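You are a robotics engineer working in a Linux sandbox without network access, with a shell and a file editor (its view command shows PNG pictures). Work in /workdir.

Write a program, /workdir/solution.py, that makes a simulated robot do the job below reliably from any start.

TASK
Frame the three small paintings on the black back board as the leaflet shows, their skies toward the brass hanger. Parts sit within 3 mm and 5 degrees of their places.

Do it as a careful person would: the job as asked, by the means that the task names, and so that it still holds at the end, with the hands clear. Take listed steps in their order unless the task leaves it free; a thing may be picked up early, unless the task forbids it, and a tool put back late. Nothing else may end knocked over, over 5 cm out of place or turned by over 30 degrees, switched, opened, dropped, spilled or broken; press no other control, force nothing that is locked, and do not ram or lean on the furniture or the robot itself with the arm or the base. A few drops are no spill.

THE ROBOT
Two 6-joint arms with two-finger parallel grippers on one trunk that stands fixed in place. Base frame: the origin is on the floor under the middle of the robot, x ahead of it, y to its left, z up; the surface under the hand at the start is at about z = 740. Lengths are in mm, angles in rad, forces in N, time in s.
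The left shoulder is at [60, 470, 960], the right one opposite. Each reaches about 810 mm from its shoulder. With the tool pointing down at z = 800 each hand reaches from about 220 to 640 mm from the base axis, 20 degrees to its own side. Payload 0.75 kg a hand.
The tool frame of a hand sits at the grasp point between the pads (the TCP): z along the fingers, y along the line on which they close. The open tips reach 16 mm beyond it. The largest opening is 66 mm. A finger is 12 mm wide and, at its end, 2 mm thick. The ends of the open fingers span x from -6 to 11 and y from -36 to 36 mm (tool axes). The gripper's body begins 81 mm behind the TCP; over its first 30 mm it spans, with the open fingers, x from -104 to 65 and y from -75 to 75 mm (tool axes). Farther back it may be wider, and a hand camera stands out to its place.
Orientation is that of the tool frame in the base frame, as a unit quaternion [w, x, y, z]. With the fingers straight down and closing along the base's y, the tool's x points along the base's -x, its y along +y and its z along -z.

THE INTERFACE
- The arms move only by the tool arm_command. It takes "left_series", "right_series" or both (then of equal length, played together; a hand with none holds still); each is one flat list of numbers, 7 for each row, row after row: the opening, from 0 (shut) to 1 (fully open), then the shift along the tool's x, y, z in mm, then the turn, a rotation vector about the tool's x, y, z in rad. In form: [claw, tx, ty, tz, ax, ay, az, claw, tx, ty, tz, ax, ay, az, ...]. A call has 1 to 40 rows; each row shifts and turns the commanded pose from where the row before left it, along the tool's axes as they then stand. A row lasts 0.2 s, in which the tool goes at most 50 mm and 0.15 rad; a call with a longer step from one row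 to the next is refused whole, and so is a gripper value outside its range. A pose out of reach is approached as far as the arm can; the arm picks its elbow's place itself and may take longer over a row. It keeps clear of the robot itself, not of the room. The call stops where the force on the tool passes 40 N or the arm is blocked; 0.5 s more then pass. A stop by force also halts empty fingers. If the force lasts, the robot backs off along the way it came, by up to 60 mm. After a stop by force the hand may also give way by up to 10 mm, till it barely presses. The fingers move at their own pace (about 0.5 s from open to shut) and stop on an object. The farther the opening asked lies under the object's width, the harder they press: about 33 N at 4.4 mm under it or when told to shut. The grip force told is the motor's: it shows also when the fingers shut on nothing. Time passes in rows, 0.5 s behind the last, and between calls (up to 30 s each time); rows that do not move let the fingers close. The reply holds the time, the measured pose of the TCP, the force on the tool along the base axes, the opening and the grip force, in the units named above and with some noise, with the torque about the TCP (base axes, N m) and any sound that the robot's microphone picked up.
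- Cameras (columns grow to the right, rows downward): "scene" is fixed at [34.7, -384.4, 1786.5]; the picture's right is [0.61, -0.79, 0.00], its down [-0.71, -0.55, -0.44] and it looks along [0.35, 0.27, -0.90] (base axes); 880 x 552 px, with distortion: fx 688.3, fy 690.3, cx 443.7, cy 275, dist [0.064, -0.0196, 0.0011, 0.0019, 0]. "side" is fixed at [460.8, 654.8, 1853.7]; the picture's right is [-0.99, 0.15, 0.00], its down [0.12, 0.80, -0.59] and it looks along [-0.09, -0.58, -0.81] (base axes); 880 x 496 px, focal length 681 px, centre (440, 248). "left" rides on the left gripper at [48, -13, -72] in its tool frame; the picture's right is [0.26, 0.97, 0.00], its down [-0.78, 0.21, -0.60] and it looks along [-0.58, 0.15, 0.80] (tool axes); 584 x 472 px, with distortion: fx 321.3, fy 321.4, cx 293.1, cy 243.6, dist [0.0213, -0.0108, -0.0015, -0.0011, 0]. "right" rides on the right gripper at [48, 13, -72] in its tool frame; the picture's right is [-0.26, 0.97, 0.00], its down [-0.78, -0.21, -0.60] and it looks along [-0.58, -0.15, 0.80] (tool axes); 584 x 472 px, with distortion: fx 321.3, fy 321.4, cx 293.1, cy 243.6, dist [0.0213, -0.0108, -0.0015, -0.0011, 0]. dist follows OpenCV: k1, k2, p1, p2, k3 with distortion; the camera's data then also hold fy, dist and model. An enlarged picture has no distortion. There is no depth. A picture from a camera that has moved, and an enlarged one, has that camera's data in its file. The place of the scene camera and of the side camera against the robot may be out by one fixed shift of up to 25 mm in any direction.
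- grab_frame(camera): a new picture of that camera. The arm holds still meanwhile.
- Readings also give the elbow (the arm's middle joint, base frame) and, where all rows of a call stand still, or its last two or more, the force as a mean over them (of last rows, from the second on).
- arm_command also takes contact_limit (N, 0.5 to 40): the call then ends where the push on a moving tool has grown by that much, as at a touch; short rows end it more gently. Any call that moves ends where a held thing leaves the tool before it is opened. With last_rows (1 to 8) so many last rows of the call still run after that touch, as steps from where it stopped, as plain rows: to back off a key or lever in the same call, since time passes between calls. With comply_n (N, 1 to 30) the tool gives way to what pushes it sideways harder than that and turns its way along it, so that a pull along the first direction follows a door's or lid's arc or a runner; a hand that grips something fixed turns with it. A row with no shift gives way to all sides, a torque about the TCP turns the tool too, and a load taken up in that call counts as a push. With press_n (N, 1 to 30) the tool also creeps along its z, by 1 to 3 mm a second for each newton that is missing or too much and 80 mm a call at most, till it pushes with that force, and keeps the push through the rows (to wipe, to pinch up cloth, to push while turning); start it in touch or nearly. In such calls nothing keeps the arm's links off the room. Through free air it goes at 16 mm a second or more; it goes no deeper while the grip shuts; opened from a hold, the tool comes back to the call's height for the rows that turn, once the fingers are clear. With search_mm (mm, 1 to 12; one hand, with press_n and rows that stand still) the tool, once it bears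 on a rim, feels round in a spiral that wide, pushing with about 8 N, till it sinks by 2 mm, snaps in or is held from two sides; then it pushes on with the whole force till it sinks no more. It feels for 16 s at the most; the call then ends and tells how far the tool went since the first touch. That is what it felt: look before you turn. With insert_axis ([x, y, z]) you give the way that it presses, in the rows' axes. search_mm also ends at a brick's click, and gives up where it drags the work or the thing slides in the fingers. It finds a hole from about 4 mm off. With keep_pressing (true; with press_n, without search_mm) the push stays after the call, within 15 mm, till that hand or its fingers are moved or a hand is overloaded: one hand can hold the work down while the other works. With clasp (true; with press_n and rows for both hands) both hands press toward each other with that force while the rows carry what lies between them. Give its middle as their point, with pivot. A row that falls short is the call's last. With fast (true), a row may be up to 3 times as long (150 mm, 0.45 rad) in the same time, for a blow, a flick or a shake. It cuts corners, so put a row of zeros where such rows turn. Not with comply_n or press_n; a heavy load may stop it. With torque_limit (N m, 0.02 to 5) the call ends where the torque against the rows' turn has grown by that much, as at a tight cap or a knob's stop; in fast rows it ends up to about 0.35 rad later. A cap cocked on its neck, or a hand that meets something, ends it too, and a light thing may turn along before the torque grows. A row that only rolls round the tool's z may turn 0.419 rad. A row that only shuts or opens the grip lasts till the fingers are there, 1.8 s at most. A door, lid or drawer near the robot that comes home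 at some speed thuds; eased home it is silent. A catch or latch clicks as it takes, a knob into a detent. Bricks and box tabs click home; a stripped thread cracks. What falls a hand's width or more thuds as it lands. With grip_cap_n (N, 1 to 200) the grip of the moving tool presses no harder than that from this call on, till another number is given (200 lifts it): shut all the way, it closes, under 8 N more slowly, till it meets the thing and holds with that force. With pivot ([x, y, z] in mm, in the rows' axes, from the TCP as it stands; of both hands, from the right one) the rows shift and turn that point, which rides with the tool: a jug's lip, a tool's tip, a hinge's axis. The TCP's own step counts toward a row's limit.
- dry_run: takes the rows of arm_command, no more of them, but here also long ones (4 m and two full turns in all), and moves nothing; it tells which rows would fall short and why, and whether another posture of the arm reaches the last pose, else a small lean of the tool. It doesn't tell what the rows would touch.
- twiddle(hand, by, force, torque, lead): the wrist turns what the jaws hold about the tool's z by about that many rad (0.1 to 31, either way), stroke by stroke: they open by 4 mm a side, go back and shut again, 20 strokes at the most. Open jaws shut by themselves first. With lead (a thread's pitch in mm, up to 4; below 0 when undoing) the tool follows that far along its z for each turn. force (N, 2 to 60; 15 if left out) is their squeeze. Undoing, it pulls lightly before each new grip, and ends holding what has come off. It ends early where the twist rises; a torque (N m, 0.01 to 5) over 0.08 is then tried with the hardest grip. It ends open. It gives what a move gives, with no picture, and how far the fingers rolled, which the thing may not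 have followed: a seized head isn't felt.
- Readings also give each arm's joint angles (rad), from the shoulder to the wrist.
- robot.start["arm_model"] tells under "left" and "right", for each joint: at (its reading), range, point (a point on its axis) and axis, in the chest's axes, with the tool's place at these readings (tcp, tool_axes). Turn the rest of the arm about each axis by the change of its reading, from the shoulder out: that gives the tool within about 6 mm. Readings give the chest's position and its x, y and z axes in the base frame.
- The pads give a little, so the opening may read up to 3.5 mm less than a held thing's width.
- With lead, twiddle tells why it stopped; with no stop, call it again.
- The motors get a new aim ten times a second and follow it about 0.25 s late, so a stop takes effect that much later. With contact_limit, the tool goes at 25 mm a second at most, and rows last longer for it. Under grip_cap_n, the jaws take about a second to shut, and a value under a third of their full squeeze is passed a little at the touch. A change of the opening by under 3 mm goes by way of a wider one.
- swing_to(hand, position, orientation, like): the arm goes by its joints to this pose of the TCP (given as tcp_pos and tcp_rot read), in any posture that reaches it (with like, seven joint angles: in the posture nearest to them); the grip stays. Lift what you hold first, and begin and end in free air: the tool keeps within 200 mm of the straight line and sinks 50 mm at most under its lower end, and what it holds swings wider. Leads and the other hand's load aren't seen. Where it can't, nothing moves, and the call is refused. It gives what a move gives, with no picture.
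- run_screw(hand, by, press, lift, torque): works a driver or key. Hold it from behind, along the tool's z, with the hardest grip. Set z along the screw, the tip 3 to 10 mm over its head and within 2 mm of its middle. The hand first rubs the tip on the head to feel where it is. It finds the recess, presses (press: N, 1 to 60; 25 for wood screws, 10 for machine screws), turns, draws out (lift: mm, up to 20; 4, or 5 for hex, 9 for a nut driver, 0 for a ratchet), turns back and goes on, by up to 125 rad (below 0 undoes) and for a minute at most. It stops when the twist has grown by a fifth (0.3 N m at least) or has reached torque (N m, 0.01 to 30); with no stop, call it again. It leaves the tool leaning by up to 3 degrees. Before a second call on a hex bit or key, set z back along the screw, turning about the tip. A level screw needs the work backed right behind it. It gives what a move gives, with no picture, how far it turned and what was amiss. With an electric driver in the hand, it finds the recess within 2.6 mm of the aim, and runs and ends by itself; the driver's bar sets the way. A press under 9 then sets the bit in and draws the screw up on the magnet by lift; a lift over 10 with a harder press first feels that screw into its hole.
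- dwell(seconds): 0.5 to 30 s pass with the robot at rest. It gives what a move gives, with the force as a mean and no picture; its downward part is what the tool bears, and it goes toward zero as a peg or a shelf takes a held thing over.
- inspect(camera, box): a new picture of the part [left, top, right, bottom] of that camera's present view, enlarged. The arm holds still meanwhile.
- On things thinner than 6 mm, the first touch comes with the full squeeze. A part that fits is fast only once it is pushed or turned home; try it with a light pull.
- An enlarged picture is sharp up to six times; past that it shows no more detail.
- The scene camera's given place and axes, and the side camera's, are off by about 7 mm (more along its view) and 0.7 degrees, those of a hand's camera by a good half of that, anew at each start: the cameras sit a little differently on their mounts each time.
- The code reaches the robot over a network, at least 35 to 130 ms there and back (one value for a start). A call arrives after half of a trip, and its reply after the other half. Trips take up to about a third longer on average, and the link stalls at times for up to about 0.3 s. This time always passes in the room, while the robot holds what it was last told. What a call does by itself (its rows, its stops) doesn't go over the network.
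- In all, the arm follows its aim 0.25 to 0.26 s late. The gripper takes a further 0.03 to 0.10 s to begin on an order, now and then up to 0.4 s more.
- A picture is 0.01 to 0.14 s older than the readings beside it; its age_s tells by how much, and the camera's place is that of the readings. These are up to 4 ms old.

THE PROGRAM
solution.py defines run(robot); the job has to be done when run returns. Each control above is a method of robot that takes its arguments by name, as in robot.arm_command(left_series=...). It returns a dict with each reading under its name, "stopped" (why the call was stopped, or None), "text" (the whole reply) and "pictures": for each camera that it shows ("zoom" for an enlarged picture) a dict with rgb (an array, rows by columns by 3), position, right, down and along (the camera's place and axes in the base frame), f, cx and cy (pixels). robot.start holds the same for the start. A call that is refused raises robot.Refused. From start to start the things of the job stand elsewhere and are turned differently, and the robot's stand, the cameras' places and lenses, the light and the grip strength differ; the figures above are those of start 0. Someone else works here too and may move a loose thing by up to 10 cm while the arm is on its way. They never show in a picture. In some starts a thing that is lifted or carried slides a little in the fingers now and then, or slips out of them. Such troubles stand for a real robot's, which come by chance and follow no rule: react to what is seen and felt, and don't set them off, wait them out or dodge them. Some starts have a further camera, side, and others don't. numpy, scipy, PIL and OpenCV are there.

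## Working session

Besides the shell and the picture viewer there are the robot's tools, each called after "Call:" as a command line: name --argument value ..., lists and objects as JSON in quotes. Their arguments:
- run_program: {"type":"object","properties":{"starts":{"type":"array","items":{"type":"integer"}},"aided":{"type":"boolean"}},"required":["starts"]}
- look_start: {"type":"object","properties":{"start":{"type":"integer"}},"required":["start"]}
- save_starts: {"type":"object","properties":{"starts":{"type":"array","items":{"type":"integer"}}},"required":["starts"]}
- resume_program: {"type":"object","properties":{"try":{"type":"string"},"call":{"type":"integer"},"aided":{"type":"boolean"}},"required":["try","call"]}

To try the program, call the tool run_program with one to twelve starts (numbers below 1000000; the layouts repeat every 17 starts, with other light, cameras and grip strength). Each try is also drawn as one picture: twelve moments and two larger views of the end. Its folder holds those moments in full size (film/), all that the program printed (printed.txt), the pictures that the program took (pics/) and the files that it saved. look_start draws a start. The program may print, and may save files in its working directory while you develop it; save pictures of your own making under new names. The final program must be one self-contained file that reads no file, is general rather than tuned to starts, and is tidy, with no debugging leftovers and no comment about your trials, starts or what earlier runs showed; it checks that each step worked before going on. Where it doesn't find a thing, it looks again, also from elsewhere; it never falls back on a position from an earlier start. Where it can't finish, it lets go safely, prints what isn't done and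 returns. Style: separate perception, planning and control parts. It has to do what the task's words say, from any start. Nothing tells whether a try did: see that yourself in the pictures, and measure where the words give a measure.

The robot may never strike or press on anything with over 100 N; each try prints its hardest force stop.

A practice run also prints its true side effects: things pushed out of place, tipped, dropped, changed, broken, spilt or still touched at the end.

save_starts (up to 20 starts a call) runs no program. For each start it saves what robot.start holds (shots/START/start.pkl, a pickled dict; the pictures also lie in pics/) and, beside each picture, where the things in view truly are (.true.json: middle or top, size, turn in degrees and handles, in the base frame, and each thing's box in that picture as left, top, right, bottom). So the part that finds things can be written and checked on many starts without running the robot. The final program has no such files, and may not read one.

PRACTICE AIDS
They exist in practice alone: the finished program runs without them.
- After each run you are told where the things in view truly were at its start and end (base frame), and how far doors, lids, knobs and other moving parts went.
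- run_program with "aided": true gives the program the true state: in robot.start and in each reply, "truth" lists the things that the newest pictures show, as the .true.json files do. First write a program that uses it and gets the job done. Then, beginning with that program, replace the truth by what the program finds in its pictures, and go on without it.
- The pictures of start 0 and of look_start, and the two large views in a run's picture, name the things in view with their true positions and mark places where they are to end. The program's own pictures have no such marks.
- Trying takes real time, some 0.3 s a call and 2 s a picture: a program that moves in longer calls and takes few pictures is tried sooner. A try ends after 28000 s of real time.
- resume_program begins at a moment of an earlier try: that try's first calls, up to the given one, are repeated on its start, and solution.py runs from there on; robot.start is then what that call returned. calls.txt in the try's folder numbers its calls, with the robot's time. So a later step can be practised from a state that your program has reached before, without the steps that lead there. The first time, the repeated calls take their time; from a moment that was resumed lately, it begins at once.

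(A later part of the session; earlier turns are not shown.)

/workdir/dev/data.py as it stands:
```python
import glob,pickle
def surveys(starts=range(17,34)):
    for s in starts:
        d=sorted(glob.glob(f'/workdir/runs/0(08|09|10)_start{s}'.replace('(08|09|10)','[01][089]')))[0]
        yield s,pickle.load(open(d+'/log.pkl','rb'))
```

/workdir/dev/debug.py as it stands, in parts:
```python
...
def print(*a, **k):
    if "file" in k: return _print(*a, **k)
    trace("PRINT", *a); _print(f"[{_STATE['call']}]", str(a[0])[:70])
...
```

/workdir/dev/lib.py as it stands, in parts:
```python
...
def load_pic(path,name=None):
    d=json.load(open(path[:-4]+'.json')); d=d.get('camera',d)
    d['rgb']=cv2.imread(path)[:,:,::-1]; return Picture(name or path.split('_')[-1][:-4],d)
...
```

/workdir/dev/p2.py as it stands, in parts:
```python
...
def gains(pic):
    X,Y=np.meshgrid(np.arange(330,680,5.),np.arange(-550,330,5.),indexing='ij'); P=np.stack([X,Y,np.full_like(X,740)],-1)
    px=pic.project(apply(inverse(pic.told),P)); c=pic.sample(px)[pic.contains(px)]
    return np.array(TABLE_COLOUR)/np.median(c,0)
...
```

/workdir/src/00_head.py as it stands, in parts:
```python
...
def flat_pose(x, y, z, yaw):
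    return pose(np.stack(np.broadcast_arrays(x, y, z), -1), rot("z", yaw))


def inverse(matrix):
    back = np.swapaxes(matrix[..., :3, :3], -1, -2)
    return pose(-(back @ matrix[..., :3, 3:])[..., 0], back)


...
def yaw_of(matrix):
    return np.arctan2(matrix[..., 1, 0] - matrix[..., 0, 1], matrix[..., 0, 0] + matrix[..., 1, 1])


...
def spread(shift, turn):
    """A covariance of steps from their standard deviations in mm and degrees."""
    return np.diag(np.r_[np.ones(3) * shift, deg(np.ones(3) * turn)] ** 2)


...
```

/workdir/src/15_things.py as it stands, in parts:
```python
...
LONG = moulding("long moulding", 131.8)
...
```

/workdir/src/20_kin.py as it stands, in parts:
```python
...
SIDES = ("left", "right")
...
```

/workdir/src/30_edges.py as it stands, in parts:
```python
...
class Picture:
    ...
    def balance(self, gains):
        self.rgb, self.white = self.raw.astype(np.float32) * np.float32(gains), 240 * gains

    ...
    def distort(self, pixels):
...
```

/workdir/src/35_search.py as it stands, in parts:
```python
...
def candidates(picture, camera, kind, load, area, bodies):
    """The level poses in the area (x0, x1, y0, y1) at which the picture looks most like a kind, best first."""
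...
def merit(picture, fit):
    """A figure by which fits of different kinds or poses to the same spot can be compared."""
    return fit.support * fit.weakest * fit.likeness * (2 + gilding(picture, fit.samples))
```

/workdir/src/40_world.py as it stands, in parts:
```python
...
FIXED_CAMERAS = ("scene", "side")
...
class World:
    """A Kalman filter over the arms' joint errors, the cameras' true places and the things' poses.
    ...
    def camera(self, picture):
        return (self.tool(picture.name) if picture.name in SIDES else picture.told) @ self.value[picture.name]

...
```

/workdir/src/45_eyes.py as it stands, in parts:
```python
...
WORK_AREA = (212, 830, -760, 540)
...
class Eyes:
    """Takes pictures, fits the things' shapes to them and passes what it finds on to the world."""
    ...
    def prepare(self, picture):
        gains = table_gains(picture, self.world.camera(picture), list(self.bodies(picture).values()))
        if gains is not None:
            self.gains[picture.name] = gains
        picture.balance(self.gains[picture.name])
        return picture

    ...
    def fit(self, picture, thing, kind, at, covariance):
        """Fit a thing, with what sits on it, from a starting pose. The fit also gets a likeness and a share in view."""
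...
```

Call:
run_program --starts '[78,79,80,81,82,83,84,85,86,87,88,89]'

```text
start 78: the program ran to its end; ended at 849 s after 548 calls; force stops 0; side effects: none; picture: runs/037_start78/film.png
truly, at the start (base frame, mm): back board middle [512.0, -86.0, 750.0], turned -86.0 degrees; forest painting middle [503.0, 112.0, 749.0], turned 79.0 degrees; lake painting middle [443.0, 262.0, 749.0], turned -51.0 degrees; field painting middle [698.0, 190.0, 749.0], turned -66.0 degrees; long frame moulding middle [342.0, -80.0, 751.0], turned -87.0 degrees; long frame moulding middle [559.0, -489.0, 751.0], turned 34.0 degrees; short frame moulding middle [468.0, -288.0, 751.0], turned 9.0 degrees; short frame moulding middle [434.0, -373.0, 751.0], turned 2.0 degrees
truly, at the end (base frame, mm): back board middle [406.0, -69.0, 750.0], turned -3.0 degrees; forest painting middle [336.0, -79.0, 760.0], turned -3.0 degrees; lake painting middle [406.0, -82.0, 760.0], turned -3.0 degrees; field painting middle [475.0, -85.0, 760.0], turned -2.0 degrees; long frame moulding middle [409.0, -9.0, 762.0], turned 177.0 degrees; long frame moulding middle [402.0, -155.0, 762.0], turned -3.0 degrees; short frame moulding middle [527.0, -88.0, 762.0], turned 87.0 degrees; short frame moulding middle [283.0, -77.0, 762.0], turned -93.0 degrees; grooved ledge middle [385.0, -765.0, 748.0], turned -88.0 degrees; square collar middle [475.0, -700.0, 753.0], turned -97.0 degrees; square collar middle [475.0, -765.0, 753.0], turned -83.0 degrees
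Setback: the long moulding is not where it was seen.
The triptych is framed.

start 79: the program ran to its end; ended at 939 s after 557 calls; force stops 0; side effects: none; picture: runs/037_start79/film.png
truly, at the start (base frame, mm): back board middle [503.0, -124.0, 750.0], turned 15.0 degrees; forest painting middle [416.0, 248.0, 749.0], turned 99.0 degrees; lake painting middle [460.0, 140.0, 749.0], turned 171.0 degrees; field painting middle [569.0, 90.0, 749.0], turned 120.0 degrees; long frame moulding middle [309.0, -44.0, 751.0], turned -96.0 degrees; long frame moulding middle [458.0, -573.0, 751.0], turned -33.0 degrees; short frame moulding middle [454.0, -314.0, 751.0], turned 175.0 degrees; short frame moulding middle [466.0, -444.0, 751.0], turned -14.0 degrees; leaflet middle [810.0, -201.0, 873.0], turned -96.0 degrees; easel post middle [575.0, -775.0, 851.0], turned -90.0 degrees; square collar middle [475.0, -750.0, 753.0], turned -97.0 degrees
truly, at the end (base frame, mm): back board middle [478.0, -155.0, 750.0], turned -11.0 degrees; forest painting middle [407.0, -153.0, 760.0], turned -11.0 degrees; lake painting middle [475.0, -167.0, 760.0], turned -11.0 degrees; field painting middle [544.0, -181.0, 760.0], turned -11.0 degrees; long frame moulding middle [461.0, -239.0, 762.0], turned -11.0 degrees; long frame moulding middle [489.0, -96.0, 762.0], turned 169.0 degrees; short frame moulding middle [356.0, -143.0, 762.0], turned -101.0 degrees; short frame moulding middle [595.0, -191.0, 762.0], turned 79.0 degrees; grooved ledge middle [385.0, -815.0, 748.0], turned -88.0 degrees; square collar middle [475.0, -750.0, 753.0], turned -97.0 degrees
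The triptych is framed.

start 80: the program ran to its end; ended at 1416 s after 843 calls; force stops 0; side effects: none; picture: runs/037_start80/film.png
truly, at the start (base frame, mm): back board middle [466.0, 15.0, 750.0], turned 5.0 degrees; forest painting middle [608.0, 204.0, 749.0], turned 105.0 degrees; lake painting middle [407.0, 195.0, 749.0], turned 77.0 degrees; field painting middle [519.0, 321.0, 749.0], turned -151.0 degrees; long frame moulding middle [277.0, -11.0, 751.0], turned -89.0 degrees; long frame moulding middle [489.0, -388.0, 751.0], turned -10.0 degrees; short frame moulding middle [317.0, -274.0, 751.0], turned 89.0 degrees; short frame moulding middle [446.0, -177.0, 751.0], turned 27.0 degrees; leaflet middle [761.0, -138.0, 873.0], turned -85.0 degrees
truly, at the end (base frame, mm): back board middle [404.0, -9.0, 750.0], turned 1.0 degrees; forest painting middle [334.0, -24.0, 760.0], turned 1.0 degrees; lake painting middle [404.0, -22.0, 760.0], turned 1.0 degrees; field painting middle [474.0, -21.0, 760.0], turned 1.0 degrees; long frame moulding middle [403.0, 51.0, 762.0], turned -179.0 degrees; long frame moulding middle [406.0, -95.0, 762.0], turned 1.0 degrees; short frame moulding middle [526.0, -20.0, 762.0], turned 91.0 degrees; short frame moulding middle [282.0, -25.0, 762.0], turned -89.0 degrees; grooved ledge middle [335.0, -715.0, 748.0], turned -88.0 degrees; square collar middle [425.0, -650.0, 753.0], turned -97.0 degrees; square collar middle [425.0, -715.0, 753.0], turned -83.0 degrees; easel post middle [525.0, -675.0, 851.0], turned -90.0 degrees; easel post middle [525.0, -745.0, 851.0], turned -90.0 degrees
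Setback: the long moulding is not where it was seen.
Setback: the fingers did not get down around the long moulding.
Setback: the fingers did not get down around the long moulding.
Setback: the fingers did not get down around the long moulding.
Setback: the fingers did not get down around the long moulding.
Setback: the fingers did not get down around the long moulding.
Setback: the fingers did not get down around the long moulding.
Setback: the fingers did not get down around the long moulding.
Setback: the fingers did not get down around the long moulding.
Setback: the fingers did not get down around the long moulding.
Setback: the fingers did not get down around the long moulding.
Setback: the fingers did not get down around the long moulding.
The triptych is framed.

start 81: the program ran to its end; ended at 943 s after 573 calls; force stops 0; side effects: none; picture: runs/037_start81/film.png
truly, at the start (base frame, mm): back board middle [521.0, -23.0, 750.0], turned -178.0 degrees; forest painting middle [588.0, 179.0, 749.0], turned -2.0 degrees; lake painting middle [421.0, 163.0, 749.0], turned -95.0 degrees; field painting middle [486.0, 288.0, 749.0], turned -168.0 degrees; long frame moulding middle [316.0, -96.0, 751.0], turned 104.0 degrees; long frame moulding middle [439.0, -289.0, 751.0], turned -2.0 degrees; short frame moulding middle [483.0, -199.0, 751.0], turned -177.0 degrees; short frame moulding middle [430.0, -347.0, 751.0], turned 1.0 degrees
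truly, at the end (base frame, mm): back board middle [434.0, 72.0, 750.0], turned 93.0 degrees; forest painting middle [450.0, 3.0, 760.0], turned 92.0 degrees; lake painting middle [447.0, 73.0, 760.0], turned 92.0 degrees; field painting middle [444.0, 143.0, 760.0], turned 92.0 degrees; long frame moulding middle [374.0, 69.0, 762.0], turned -88.0 degrees; long frame moulding middle [520.0, 76.0, 762.0], turned 92.0 degrees; short frame moulding middle [452.0, -49.0, 762.0], turned 3.0 degrees; short frame moulding middle [442.0, 195.0, 762.0], turned -178.0 degrees; grooved ledge middle [385.0, -715.0, 748.0], turned -88.0 degrees; square collar middle [475.0, -650.0, 753.0], turned -97.0 degrees; square collar middle [475.0, -715.0, 753.0], turned -83.0 degrees
Setback: the lake painting is not where it was seen.
The triptych is framed.

start 82: the program ran to its end; ended at 971 s after 596 calls; force stops 0; side effects: none; picture: runs/037_start82/film.png
truly, at the start (base frame, mm): back board middle [578.0, -18.0, 750.0], turned -8.0 degrees; forest painting middle [676.0, 188.0, 749.0], turned -24.0 degrees; lake painting middle [549.0, 215.0, 749.0], turned 99.0 degrees; field painting middle [716.0, 350.0, 749.0], turned 23.0 degrees; long frame moulding middle [365.0, -70.0, 751.0], turned -99.0 degrees; long frame moulding middle [481.0, -419.0, 751.0], turned -176.0 degrees; short frame moulding middle [591.0, -231.0, 751.0], turned 30.0 degrees; short frame moulding middle [473.0, -353.0, 751.0], turned 179.0 degrees
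truly, at the end (base frame, mm): back board middle [519.0, -201.0, 750.0], turned -14.0 degrees; forest painting middle [448.0, -197.0, 760.0], turned -14.0 degrees; lake painting middle [516.0, -214.0, 760.0], turned -13.0 degrees; field painting middle [584.0, -230.0, 760.0], turned -14.0 degrees; long frame moulding middle [499.0, -284.0, 762.0], turned -14.0 degrees; long frame moulding middle [533.0, -143.0, 762.0], turned 166.0 degrees; short frame moulding middle [635.0, -243.0, 762.0], turned 76.0 degrees; short frame moulding middle [398.0, -185.0, 762.0], turned -104.0 degrees; grooved ledge middle [435.0, -715.0, 748.0], turned -88.0 degrees
The triptych is framed.

start 83: the program ran to its end; ended at 872 s after 556 calls; force stops 0; side effects: none; picture: runs/037_start83/film.png
truly, at the start (base frame, mm): back board middle [492.0, -38.0, 750.0], turned -75.0 degrees; forest painting middle [539.0, 206.0, 749.0], turned 69.0 degrees; lake painting middle [347.0, 246.0, 749.0], turned -77.0 degrees; field painting middle [498.0, 361.0, 749.0], turned -89.0 degrees; long frame moulding middle [313.0, 1.0, 751.0], turned -80.0 degrees; long frame moulding middle [579.0, -454.0, 751.0], turned -112.0 degrees; short frame moulding middle [385.0, -231.0, 751.0], turned 6.0 degrees; short frame moulding middle [413.0, -320.0, 751.0], turned -6.0 degrees
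truly, at the end (base frame, mm): back board middle [451.0, 80.0, 750.0], turned -76.0 degrees; forest painting middle [421.0, 145.0, 760.0], turned -76.0 degrees; lake painting middle [439.0, 76.0, 760.0], turned -76.0 degrees; field painting middle [456.0, 9.0, 760.0], turned -76.0 degrees; long frame moulding middle [368.0, 59.0, 762.0], turned -75.0 degrees; long frame moulding middle [510.0, 95.0, 762.0], turned 104.0 degrees; short frame moulding middle [469.0, -42.0, 762.0], turned 14.0 degrees; short frame moulding middle [408.0, 195.0, 762.0], turned -166.0 degrees; grooved ledge middle [385.0, -715.0, 748.0], turned -88.0 degrees; square collar middle [475.0, -650.0, 753.0], turned -97.0 degrees; square collar middle [475.0, -715.0, 753.0], turned -83.0 degrees
Setback: the lake painting is not where it was seen.
The triptych is framed.

start 84: the program ran to its end; ended at 787 s after 521 calls; force stops 0; side effects: none; picture: runs/037_start84/film.png
truly, at the start (base frame, mm): back board middle [475.0, -87.0, 750.0], turned -75.0 degrees; forest painting middle [336.0, 161.0, 749.0], turned -104.0 degrees; lake painting middle [344.0, 271.0, 749.0], turned -161.0 degrees; field painting middle [505.0, 286.0, 749.0], turned -47.0 degrees; long frame moulding middle [246.0, -67.0, 751.0], turned 89.0 degrees; long frame moulding middle [406.0, -496.0, 751.0], turned 67.0 degrees; short frame moulding middle [466.0, -297.0, 751.0], turned 3.0 degrees; short frame moulding middle [440.0, -342.0, 751.0], turned 0.0 degrees
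truly, at the end (base frame, mm): back board middle [445.0, -12.0, 750.0], turned -119.0 degrees; forest painting middle [467.0, 56.0, 760.0], turned -119.0 degrees; lake painting middle [433.0, -5.0, 760.0], turned -119.0 degrees; field painting middle [399.0, -66.0, 760.0], turned -119.0 degrees; long frame moulding middle [497.0, -40.0, 762.0], turned 61.0 degrees; long frame moulding middle [369.0, 29.0, 762.0], turned -119.0 degrees; short frame moulding middle [374.0, -112.0, 762.0], turned -29.0 degrees; short frame moulding middle [492.0, 101.0, 762.0], turned 151.0 degrees; grooved ledge middle [335.0, -765.0, 748.0], turned -88.0 degrees; square collar middle [425.0, -700.0, 753.0], turned -97.0 degrees; square collar middle [425.0, -765.0, 753.0], turned -83.0 degrees; easel post middle [525.0, -725.0, 851.0], turned -90.0 degrees; easel post middle [525.0, -795.0, 851.0], turned -90.0 degrees
Setback: the left arm was stopped: stopped in row 14 (left hand): the held thing left the tool; the commanded pose is now the measured one.
The triptych is framed.

start 85: the program ran to its end; ended at 933 s after 570 calls; force stops 0; side effects: none; picture: runs/037_start85/film.png
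truly, at the start (base frame, mm): back board middle [433.0, -134.0, 750.0], turned -70.0 degrees; forest painting middle [433.0, 148.0, 749.0], turned -90.0 degrees; lake painting middle [300.0, 201.0, 749.0], turned 118.0 degrees; field painting middle [579.0, 124.0, 749.0], turned -167.0 degrees; long frame moulding middle [258.0, -86.0, 751.0], turned -94.0 degrees; long frame moulding middle [384.0, -575.0, 751.0], turned 48.0 degrees; short frame moulding middle [495.0, -344.0, 751.0], turned 3.0 degrees; short frame moulding middle [459.0, -398.0, 751.0], turned 4.0 degrees
truly, at the end (base frame, mm): back board middle [433.0, -135.0, 750.0], turned -70.0 degrees; forest painting middle [397.0, -74.0, 760.0], turned -70.0 degrees; lake painting middle [421.0, -140.0, 760.0], turned -70.0 degrees; field painting middle [445.0, -206.0, 760.0], turned -70.0 degrees; long frame moulding middle [490.0, -115.0, 762.0], turned 110.0 degrees; long frame moulding middle [352.0, -165.0, 762.0], turned -70.0 degrees; short frame moulding middle [379.0, -25.0, 762.0], turned -160.0 degrees; short frame moulding middle [463.0, -255.0, 762.0], turned 20.0 degrees; grooved ledge middle [335.0, -815.0, 748.0], turned -88.0 degrees; square collar middle [425.0, -750.0, 753.0], turned -97.0 degrees; square collar middle [425.0, -815.0, 753.0], turned -83.0 degrees; easel post middle [525.0, -775.0, 851.0], turned -90.0 degrees
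Setback: the forest painting is not where it was seen.
Setback: the right arm was stopped: stopped in row 21 (right hand): the held thing left the tool; the commanded pose is now the measured one.
The triptych is framed.

start 86: the program ran to its end; ended at 1001 s after 599 calls; force stops 0; side effects: none; picture: runs/037_start86/film.png
truly, at the start (base frame, mm): back board middle [498.0, -74.0, 750.0], turned -5.0 degrees; forest painting middle [579.0, 124.0, 749.0], turned -86.0 degrees; lake painting middle [332.0, 124.0, 749.0], turned 72.0 degrees; field painting middle [575.0, 284.0, 749.0], turned 54.0 degrees; long frame moulding middle [298.0, -64.0, 751.0], turned -99.0 degrees; long frame moulding middle [585.0, -449.0, 751.0], turned 2.0 degrees; short frame moulding middle [442.0, -237.0, 751.0], turned 17.0 degrees; short frame moulding middle [368.0, -341.0, 751.0], turned -10.0 degrees
truly, at the end (base frame, mm): back board middle [458.0, -49.0, 750.0], turned 52.0 degrees; forest painting middle [425.0, -112.0, 760.0], turned 52.0 degrees; lake painting middle [468.0, -57.0, 760.0], turned 52.0 degrees; field painting middle [511.0, -2.0, 760.0], turned 52.0 degrees; long frame moulding middle [303.0, -65.0, 751.0], turned -95.0 degrees; long frame moulding middle [411.0, -12.0, 762.0], turned -128.0 degrees; short frame moulding middle [442.0, -237.0, 751.0], turned 17.0 degrees; short frame moulding middle [368.0, -341.0, 751.0], turned -10.0 degrees; grooved ledge middle [385.0, -765.0, 748.0], turned -88.0 degrees; square collar middle [475.0, -700.0, 753.0], turned -97.0 degrees; square collar middle [475.0, -765.0, 753.0], turned -83.0 degrees
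Setback: the forest painting is not where it was seen.
Setback: the forest painting is not in the hand as it was.
Setback: the long moulding does not go into its place.
Not done, these parts are not in place: long moulding (not found), short moulding, short moulding

start 87: the program ran to its end; ended at 743 s after 488 calls; force stops 0; side effects: none; picture: runs/037_start87/film.png
truly, at the start (base frame, mm): back board middle [448.0, -130.0, 750.0], turned -90.0 degrees; forest painting middle [434.0, 77.0, 749.0], turned -90.0 degrees; lake painting middle [282.0, 50.0, 749.0], turned -44.0 degrees; field painting middle [356.0, 188.0, 749.0], turned 23.0 degrees; long frame moulding middle [260.0, -175.0, 751.0], turned -100.0 degrees; long frame moulding middle [403.0, -514.0, 751.0], turned -167.0 degrees; short frame moulding middle [589.0, -121.0, 751.0], turned 101.0 degrees; short frame moulding middle [501.0, -426.0, 751.0], turned -5.0 degrees; leaflet middle [754.0, -213.0, 873.0], turned -95.0 degrees
truly, at the end (base frame, mm): back board middle [440.0, -129.0, 750.0], turned -87.0 degrees; forest painting middle [423.0, -61.0, 760.0], turned -87.0 degrees; lake painting middle [428.0, -130.0, 760.0], turned -87.0 degrees; field painting middle [432.0, -200.0, 760.0], turned -87.0 degrees; long frame moulding middle [500.0, -126.0, 762.0], turned 93.0 degrees; long frame moulding middle [355.0, -135.0, 762.0], turned -87.0 degrees; short frame moulding middle [420.0, -8.0, 762.0], turned -177.0 degrees; short frame moulding middle [435.0, -252.0, 762.0], turned 3.0 degrees; grooved ledge middle [335.0, -815.0, 748.0], turned -88.0 degrees; square collar middle [425.0, -750.0, 753.0], turned -97.0 degrees; square collar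 middle [425.0, -815.0, 753.0], turned -83.0 degrees; easel post middle [525.0, -775.0, 851.0], turned -90.0 degrees; easel post middle [525.0, -845.0, 851.0], turned -90.0 degrees
Setback: the short moulding is not where it was seen.
Setback: the fingers did not get down around the short moulding.
The triptych is framed.

start 88: the program ran to its end; ended at 612 s after 426 calls; force stops 0; side effects: none; picture: runs/037_start88/film.png
truly, at the start (base frame, mm): back board middle [517.0, -7.0, 750.0], turned -172.0 degrees; forest painting middle [602.0, 234.0, 749.0], turned 163.0 degrees; lake painting middle [428.0, 234.0, 749.0], turned -52.0 degrees; field painting middle [435.0, 366.0, 749.0], turned -73.0 degrees; long frame moulding middle [289.0, -24.0, 751.0], turned -87.0 degrees; long frame moulding middle [610.0, -404.0, 751.0], turned 118.0 degrees; short frame moulding middle [518.0, -205.0, 751.0], turned -7.0 degrees; short frame moulding middle [405.0, -301.0, 751.0], turned 160.0 degrees
truly, at the end (base frame, mm): back board middle [487.0, 1.0, 750.0], turned -128.0 degrees; forest painting middle [519.0, 64.0, 760.0], turned -127.0 degrees; lake painting middle [477.0, 9.0, 760.0], turned -128.0 degrees; field painting middle [435.0, -47.0, 760.0], turned -128.0 degrees; long frame moulding middle [419.0, 53.0, 762.0], turned -128.0 degrees; long frame moulding middle [535.0, -35.0, 762.0], turned 52.0 degrees; short frame moulding middle [403.0, -88.0, 762.0], turned -38.0 degrees; short frame moulding middle [551.0, 106.0, 762.0], turned 142.0 degrees; grooved ledge middle [385.0, -715.0, 748.0], turned -88.0 degrees; square collar middle [475.0, -650.0, 753.0], turned -97.0 degrees; square collar middle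 [475.0, -715.0, 753.0], turned -83.0 degrees; easel post middle [575.0, -675.0, 851.0], turned -90.0 degrees
The triptych is framed.

start 89: the program ran to its end; ended at 754 s after 523 calls; force stops 0; side effects: none; picture: runs/037_start89/film.png
truly, at the start (base frame, mm): back board middle [531.0, -84.0, 750.0], turned -112.0 degrees; forest painting middle [343.0, 289.0, 749.0], turned 29.0 degrees; lake painting middle [332.0, 185.0, 749.0], turned 91.0 degrees; field painting middle [567.0, 163.0, 749.0], turned 125.0 degrees; long frame moulding middle [349.0, -162.0, 751.0], turned -95.0 degrees; long frame moulding middle [495.0, -470.0, 751.0], turned 139.0 degrees; short frame moulding middle [563.0, -278.0, 751.0], turned 176.0 degrees; short frame moulding middle [505.0, -334.0, 751.0], turned 2.0 degrees
truly, at the end (base frame, mm): back board middle [375.0, -83.0, 750.0], turned -92.0 degrees; forest painting middle [364.0, -12.0, 760.0], turned -92.0 degrees; lake painting middle [362.0, -82.0, 760.0], turned -92.0 degrees; field painting middle [359.0, -152.0, 760.0], turned -92.0 degrees; long frame moulding middle [435.0, -85.0, 762.0], turned 88.0 degrees; long frame moulding middle [289.0, -79.0, 762.0], turned -92.0 degrees; short frame moulding middle [357.0, -204.0, 762.0], turned -2.0 degrees; short frame moulding middle [367.0, 40.0, 762.0], turned 178.0 degrees; grooved ledge middle [385.0, -765.0, 748.0], turned -88.0 degrees; square collar middle [475.0, -700.0, 753.0], turned -97.0 degrees; square collar middle [475.0, -765.0, 753.0], turned -83.0 degrees
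The triptych is framed.
```

```bash
cd /workdir; ls runs/037_start86 runs/037_start86/film; ls runs/037_start86/pics | grep png | wc -l; ls runs/037_start86/pics | grep png | tail -60 | tr '\n' ' '; tail -5 runs/037_start86/calls.txt | cut -c1-200
```

```text
runs/037_start86:
calls.txt
film
film.png
pics
printed.txt
solution.py

runs/037_start86/film:
00_0s.png
01_35s.png
02_70s.png
03_133s.png
04_179s.png
05_271s.png
06_336s.png
07_453s.png
08_559s.png
09_732s.png
10_859s.png
11_1001s.png
190
514_scene.png 515_zoom.png 516_zoom.png 517_zoom.png 518_zoom.png 519_zoom.png 520_zoom.png 521_zoom.png 522_zoom.png 523_zoom.png 524_zoom.png 525_zoom.png 526_side.png 527_zoom.png 528_zoom.png 529_zoom.png 530_zoom.png 531_zoom.png 532_zoom.png 534_left.png 536_left.png 541_right.png 543_right.png 545_right.png 547_right.png 549_right.png 552_right.png 555_right.png 557_right.png 571_right.png 577_right.png 580_right.png 584_right.png 600_right.png 605_right.png 609_scene.png 610_zoom.png 611_zoom.png 612_zoom.png 613_zoom.png 614_zoom.png 615_zoom.png 616_zoom.png 617_zoom.png 618_zoom.png 619_side.png 620_zoom.png 621_zoom.png 622_zoom.png 623_zoom.png 624_zoom.png 625_zoom.png 627_left.png 629_left.png 634_right.png 636_right.png 638_right.png 640_right.png 642_right.png 644_right.png 595 987.7 s arm_command
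596 987.9 s grab_frame
597 993.8 s arm_command
598 994.0 s grab_frame
599 1000.9 s arm_command
```

View /workdir/runs/037_start86/film.png

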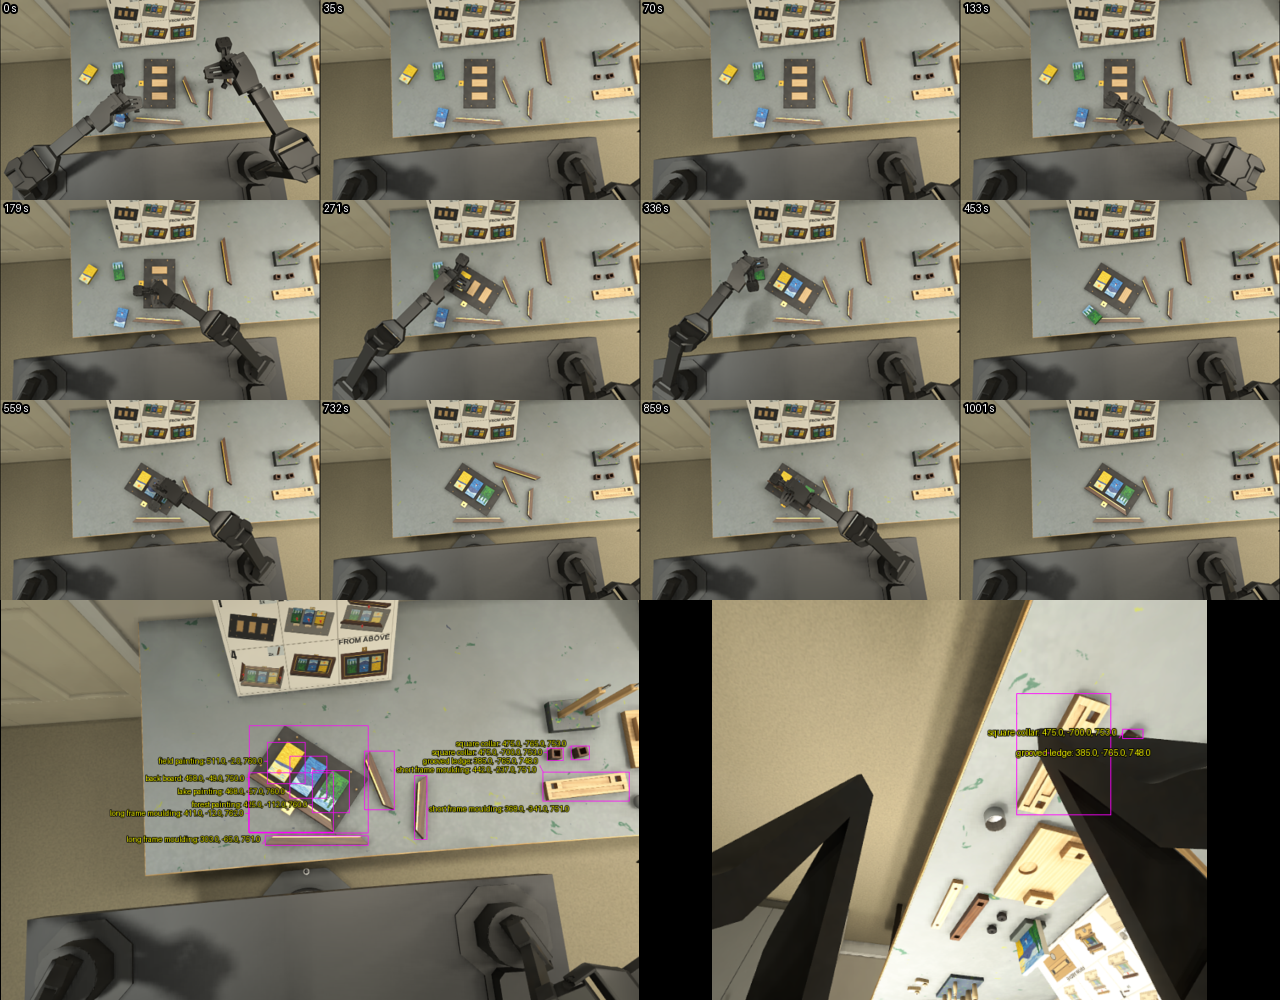

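View /workdir/runs/037_start80/film.png

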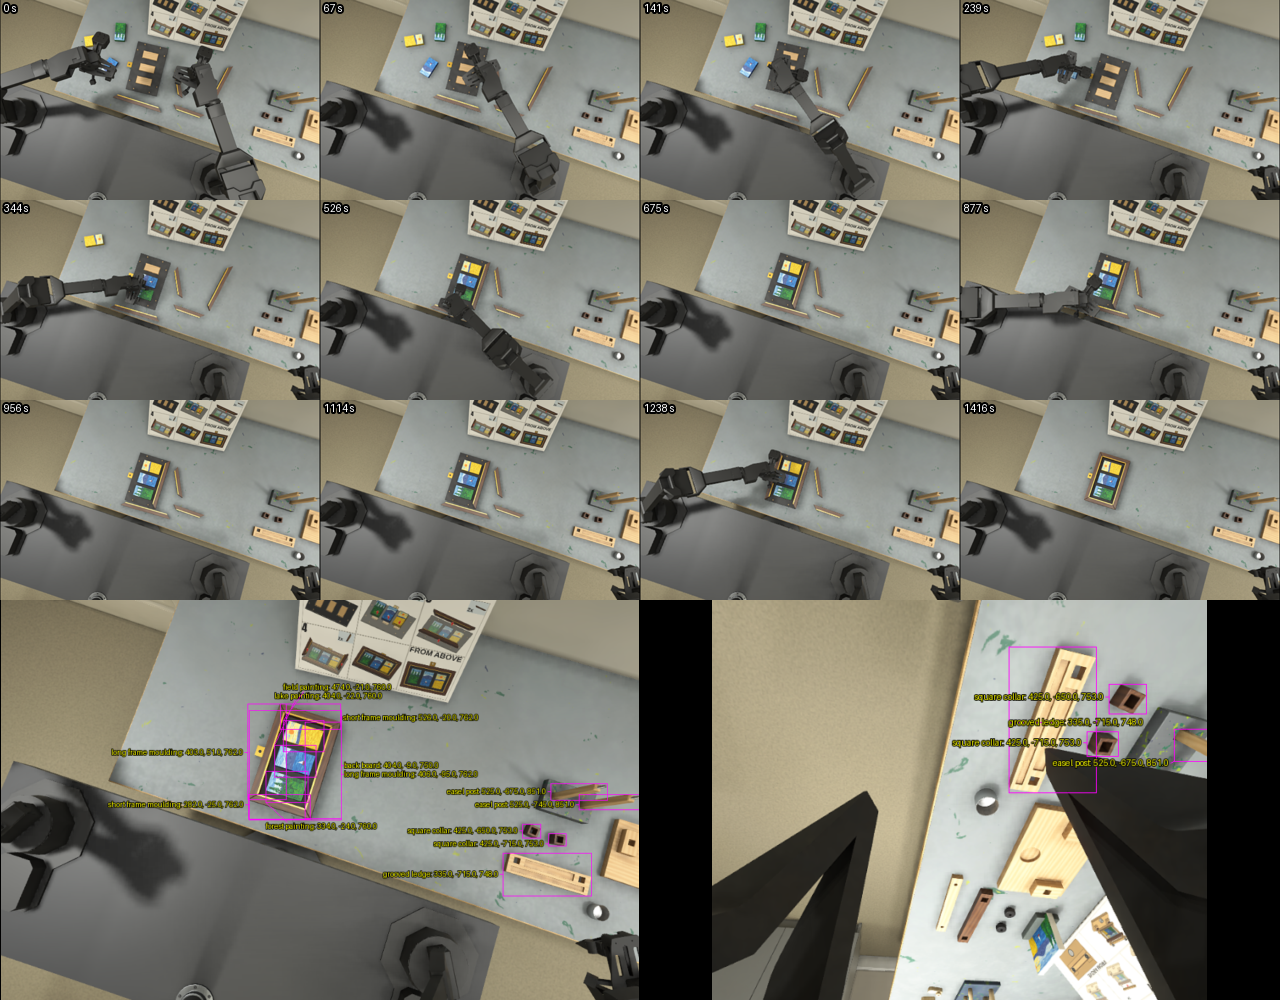

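```bash
cd /workdir; ls runs/037_start86/pics | grep png | head -70 | tr '\n' ' '; cat dev/mont.py; cat dev/t5.py dev/t9.py
```

```text
000_left.png 000_right.png 000_scene.png 000_side.png 006_scene.png 007_zoom.png 008_zoom.png 009_zoom.png 010_zoom.png 011_zoom.png 012_zoom.png 014_zoom.png 015_zoom.png 016_zoom.png 017_zoom.png 018_zoom.png 019_zoom.png 020_zoom.png 021_zoom.png 022_zoom.png 024_zoom.png 025_zoom.png 026_zoom.png 027_zoom.png 028_zoom.png 029_zoom.png 030_zoom.png 031_zoom.png 032_side.png 034_zoom.png 035_zoom.png 036_zoom.png 037_zoom.png 038_zoom.png 039_zoom.png 043_left.png 046_left.png 049_left.png 056_right.png 058_right.png 061_right.png 068_left.png 070_left.png 076_right.png 078_right.png 081_right.png 083_right.png 086_right.png 088_right.png 091_right.png 093_right.png 116_right.png 123_left.png 125_left.png 137_left.png 141_left.png 144_left.png 149_left.png 157_left.png 163_left.png 165_left.png 167_left.png 183_left.png 187_left.png 191_left.png 200_left.png 206_left.png 212_left.png 216_left.png 218_left.png import sys,cv2,numpy as np
out=sys.argv[1]; nc=int(sys.argv[2]); fs=sys.argv[3:]
ims=[cv2.imread(f) for f in fs]
h=max(i.shape[0] for i in ims); w=max(i.shape[1] for i in ims)
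T=[]
for f,i in zip(fs,ims):
    t=np.zeros((h,w,3),np.uint8); t[:i.shape[0],:i.shape[1]]=i
    cv2.putText(t,f.split('/')[-1][:-4],(5,16),0,0.5,(0,0,255),1); T.append(t)
while len(T)%nc: T.append(np.zeros((h,w,3),np.uint8))
cv2.imwrite(out,np.vstack([np.hstack(T[k:k+nc]) for k in range(0,len(T),nc)]))
from lib import *
run=sys.argv[1]
for call in map(int,sys.argv[2:]):
    e,w,p=replay(run,call); print(call,p.name,p.focal[0].round(),[t.kind.name for t in w.lost])
    _f=Eyes.fit
    def fit(s,pic,th,kind,at,cov):
        f=_f(s,pic,th,kind,at,cov); T=w.camera(pic)@f.at
        if f.support>0.55 and f.likeness>0.4: print('  ',th.kind.name,([kind.upright]+kind.upright.rolled).index(kind),T[:3,3].round(),np.degrees(yaw_of(T)).round(),'tilt %.0f sup %.2f wk %.2f n %.0f lk %.2f v %.2f'%(np.degrees(tilt_of(T)),f.support,f.weakest,f.count,f.likeness,f.in_view))
        return f
    Eyes.fit=fit; t0=time.time()
    lost=w.lost; e.seek(p); Eyes.fit=_f
    for t in lost: print(' ->',t.kind.name,t.known,([t.kind.upright]+t.kind.upright.rolled).index(t.kind),w.pose_of(t)[:3,3],np.degrees(yaw_of(w.pose_of(t))),'%.1fs'%(time.time()-t0))
# t9.py RUN.. : replay every search for a lost part (after the first survey) in its zoomed picture, print what is found
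from lib import *
import re
for run in sys.argv[1:]:
    S=snaps(run); log=open(run_dir(run)+'/log.txt').read()
    calls=sorted(S)
    for i,c in enumerate(calls):
        sn=S[c]
        lost=[k for k,(kn,h,p) in enumerate(sn['things']) if not kn]
        if c<17 or not lost or sn['name'] not in ('scene','side'): continue
        prev=S[calls[i-1]]
        if prev['name']==sn['name'] and [t[0] for t in prev['things']]==[t[0] for t in sn['things']] and not (i>1 and S[calls[i-2]]['name']!=sn['name'] and False):
            pass
        e,w,p=replay(run,c)
        if p.focal[0]<900 or f'[{c}]   fit' not in log: continue
        names=re.findall(rf'\[{c}\]   fit \w+ (\w+)',log)
        if len(names)<2 or not any(t.kind.name.startswith(names[0]) for t in w.lost) or f'[{c}]   SEAT' in log: continue
        th=[t for t in w.lost if t.kind.name.startswith(names[0])][0]
        before=f'[{c}]      surprise' in log
        cam=w.camera(p); mid=cam[:3,3]+cam[:3,:3]@p.rays(np.array([[p.width/2,p.height/2]]))[0]*(TABLE+10-cam[2,3])/(cam[:3,:3]@p.rays(np.array([[p.width/2,p.height/2]]))[0])[2]
        ok=e.find(p,th,area_around(mid,25))
        if ok or before:
            T=w.pose_of(th); tr=[(np.linalg.norm(np.array(t['centre'][:2])-T[:2,3]),t['foot_top_z']) for t in sn['truth'] if t['name'].replace(' frame','')==th.kind.name]
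            print(run,c,p.name,th.kind.name,'was',before,'now',ok,([th.kind.upright]+th.kind.upright.rolled).index(th.kind),T[:3,3].round(),'tilt %.0f'%np.degrees(tilt_of(T)),'truth',min(tr) if tr else None,flush=True)
```

```bash
cd /workdir/runs/037_start86/pics; python3 /workdir/dev/mont.py /tmp/m.png 4 0{06_scene,07_zoom,08_zoom,09_zoom,10_zoom,11_zoom,12_zoom,14_zoom,15_zoom,16_zoom,17_zoom,18_zoom,19_zoom,20_zoom,21_zoom,22_zoom,24_zoom,25_zoom,26_zoom,27_zoom,32_side,34_zoom,35_zoom,36_zoom}.png; python3 -c "
import cv2; i=cv2.imread('/tmp/m.png'); cv2.imwrite('/tmp/m.png',cv2.resize(i,None,fx=0.5,fy=0.5,interpolation=cv2.INTER_AREA))"
```

```text
(no output)
```

View /tmp/m.png

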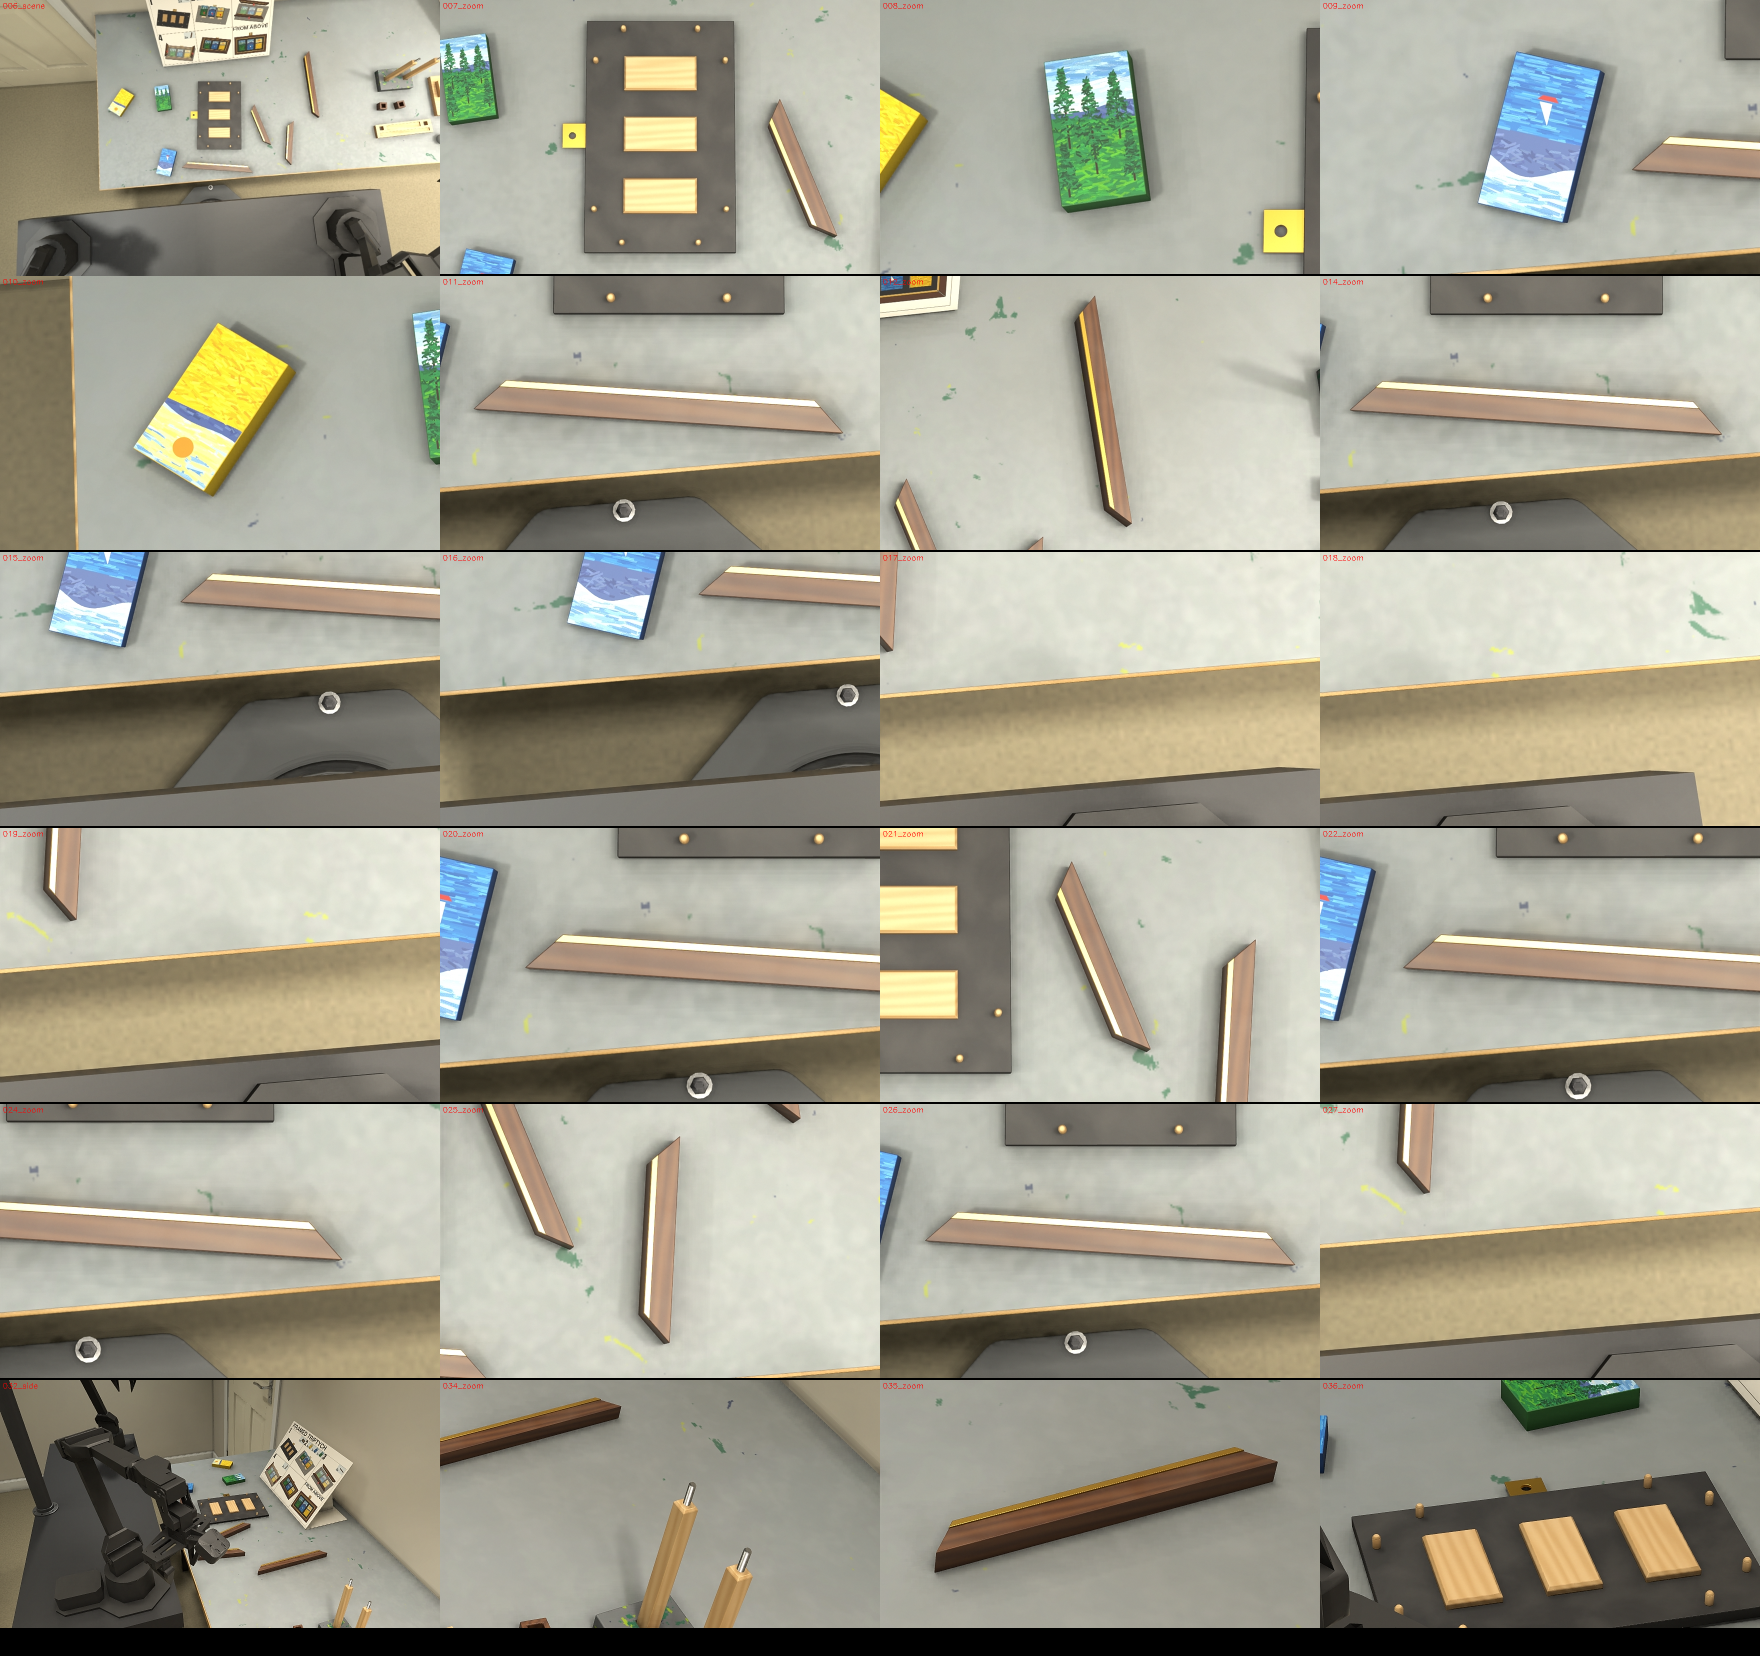

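```bash
cd /workdir/dev; cat > u1.py <<'EOF'
from lib import *
D='/workdir/runs/037_start86/pics/'
w=World(); e=Eyes.__new__(Eyes); e.world=w; e.gains={n:np.ones(3) for n in SIDES+FIXED_CAMERAS}
p=e.prepare(load_pic(D+'006_scene.png')); print(e.gains['scene'])
z=load_pic(D+'011_zoom.png','scene'); z.balance(e.gains['scene'])
cam=w.camera(p); th=w.parts[3]
G=candidates(p,cam,LONG,[],WORK_AREA,[])
for g in G[:4]: print(g[:2,3],np.degrees(yaw_of(g)))
for flip in (0,np.pi):
    f=e.fit(z,th,LONG,inverse(cam)@G[0]@flat_pose(0,0,0,flip),spread((5,5,8),(.8,.8,2.5)))
    print('sup %.2f wk %.2f n %.0f lk %.2f v %.2f'%(f.support,f.weakest,f.count,f.likeness,f.in_view),(cam@f.at)[:3,3],merit(z,f))
    im=z.raw[:,:,::-1].copy()
    for q,a in zip(z.distort(f.samples.pixels),f.samples.agrees): cv2.circle(im,tuple(int(v) for v in q),2,(0,255,0) if a else (0,0,255),-1)
    cv2.imwrite('/tmp/f%d.png'%(flip>0),im)
print(z.rgb[200:330:6,440].round())
EOF
python3 u1.py; cd ../runs/037_start86/pics; python3 /workdir/dev/mont.py /tmp/m.png 3 0{43_left,56_right,61_right,68_left,76_right}.png 6{27_left,34_right,36_right}.png
```

```text
[0.78 0.79 0.83]
[280. -56.] -97.5
[ 576. -448.] 2.5
[ 228. -416.] -90.00000000000001
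[ 228. -356.] -90.00000000000001
sup 0.99 wk 0.90 n 152 lk 0.37 v 1.00 [281.22 -60.79 759.1 ] 0.8521976294547765
sup 0.18 wk 0.13 n 28 lk 0.21 v 1.00 [278.2  -55.8  758.92] 0.0049252257508509084
[[141. 142. 142.]
 [140. 141. 141.]
 [136. 136. 135.]
 [122. 121. 119.]
 [117. 113. 109.]
 [200. 200. 198.]
 [200. 200. 212.]
 [108.  88.  65.]
 [144. 123. 110.]
 [152. 126. 112.]
 [151. 126. 113.]
 [150. 126. 112.]
 [146. 123. 112.]
 [139. 119. 110.]
 [143. 120. 109.]
 [ 76.  61.  52.]
 [107. 108. 106.]
 [132. 134. 132.]
 [140. 141. 139.]
 [141. 143. 142.]
 [140. 141. 142.]
 [140. 141. 142.]]
```

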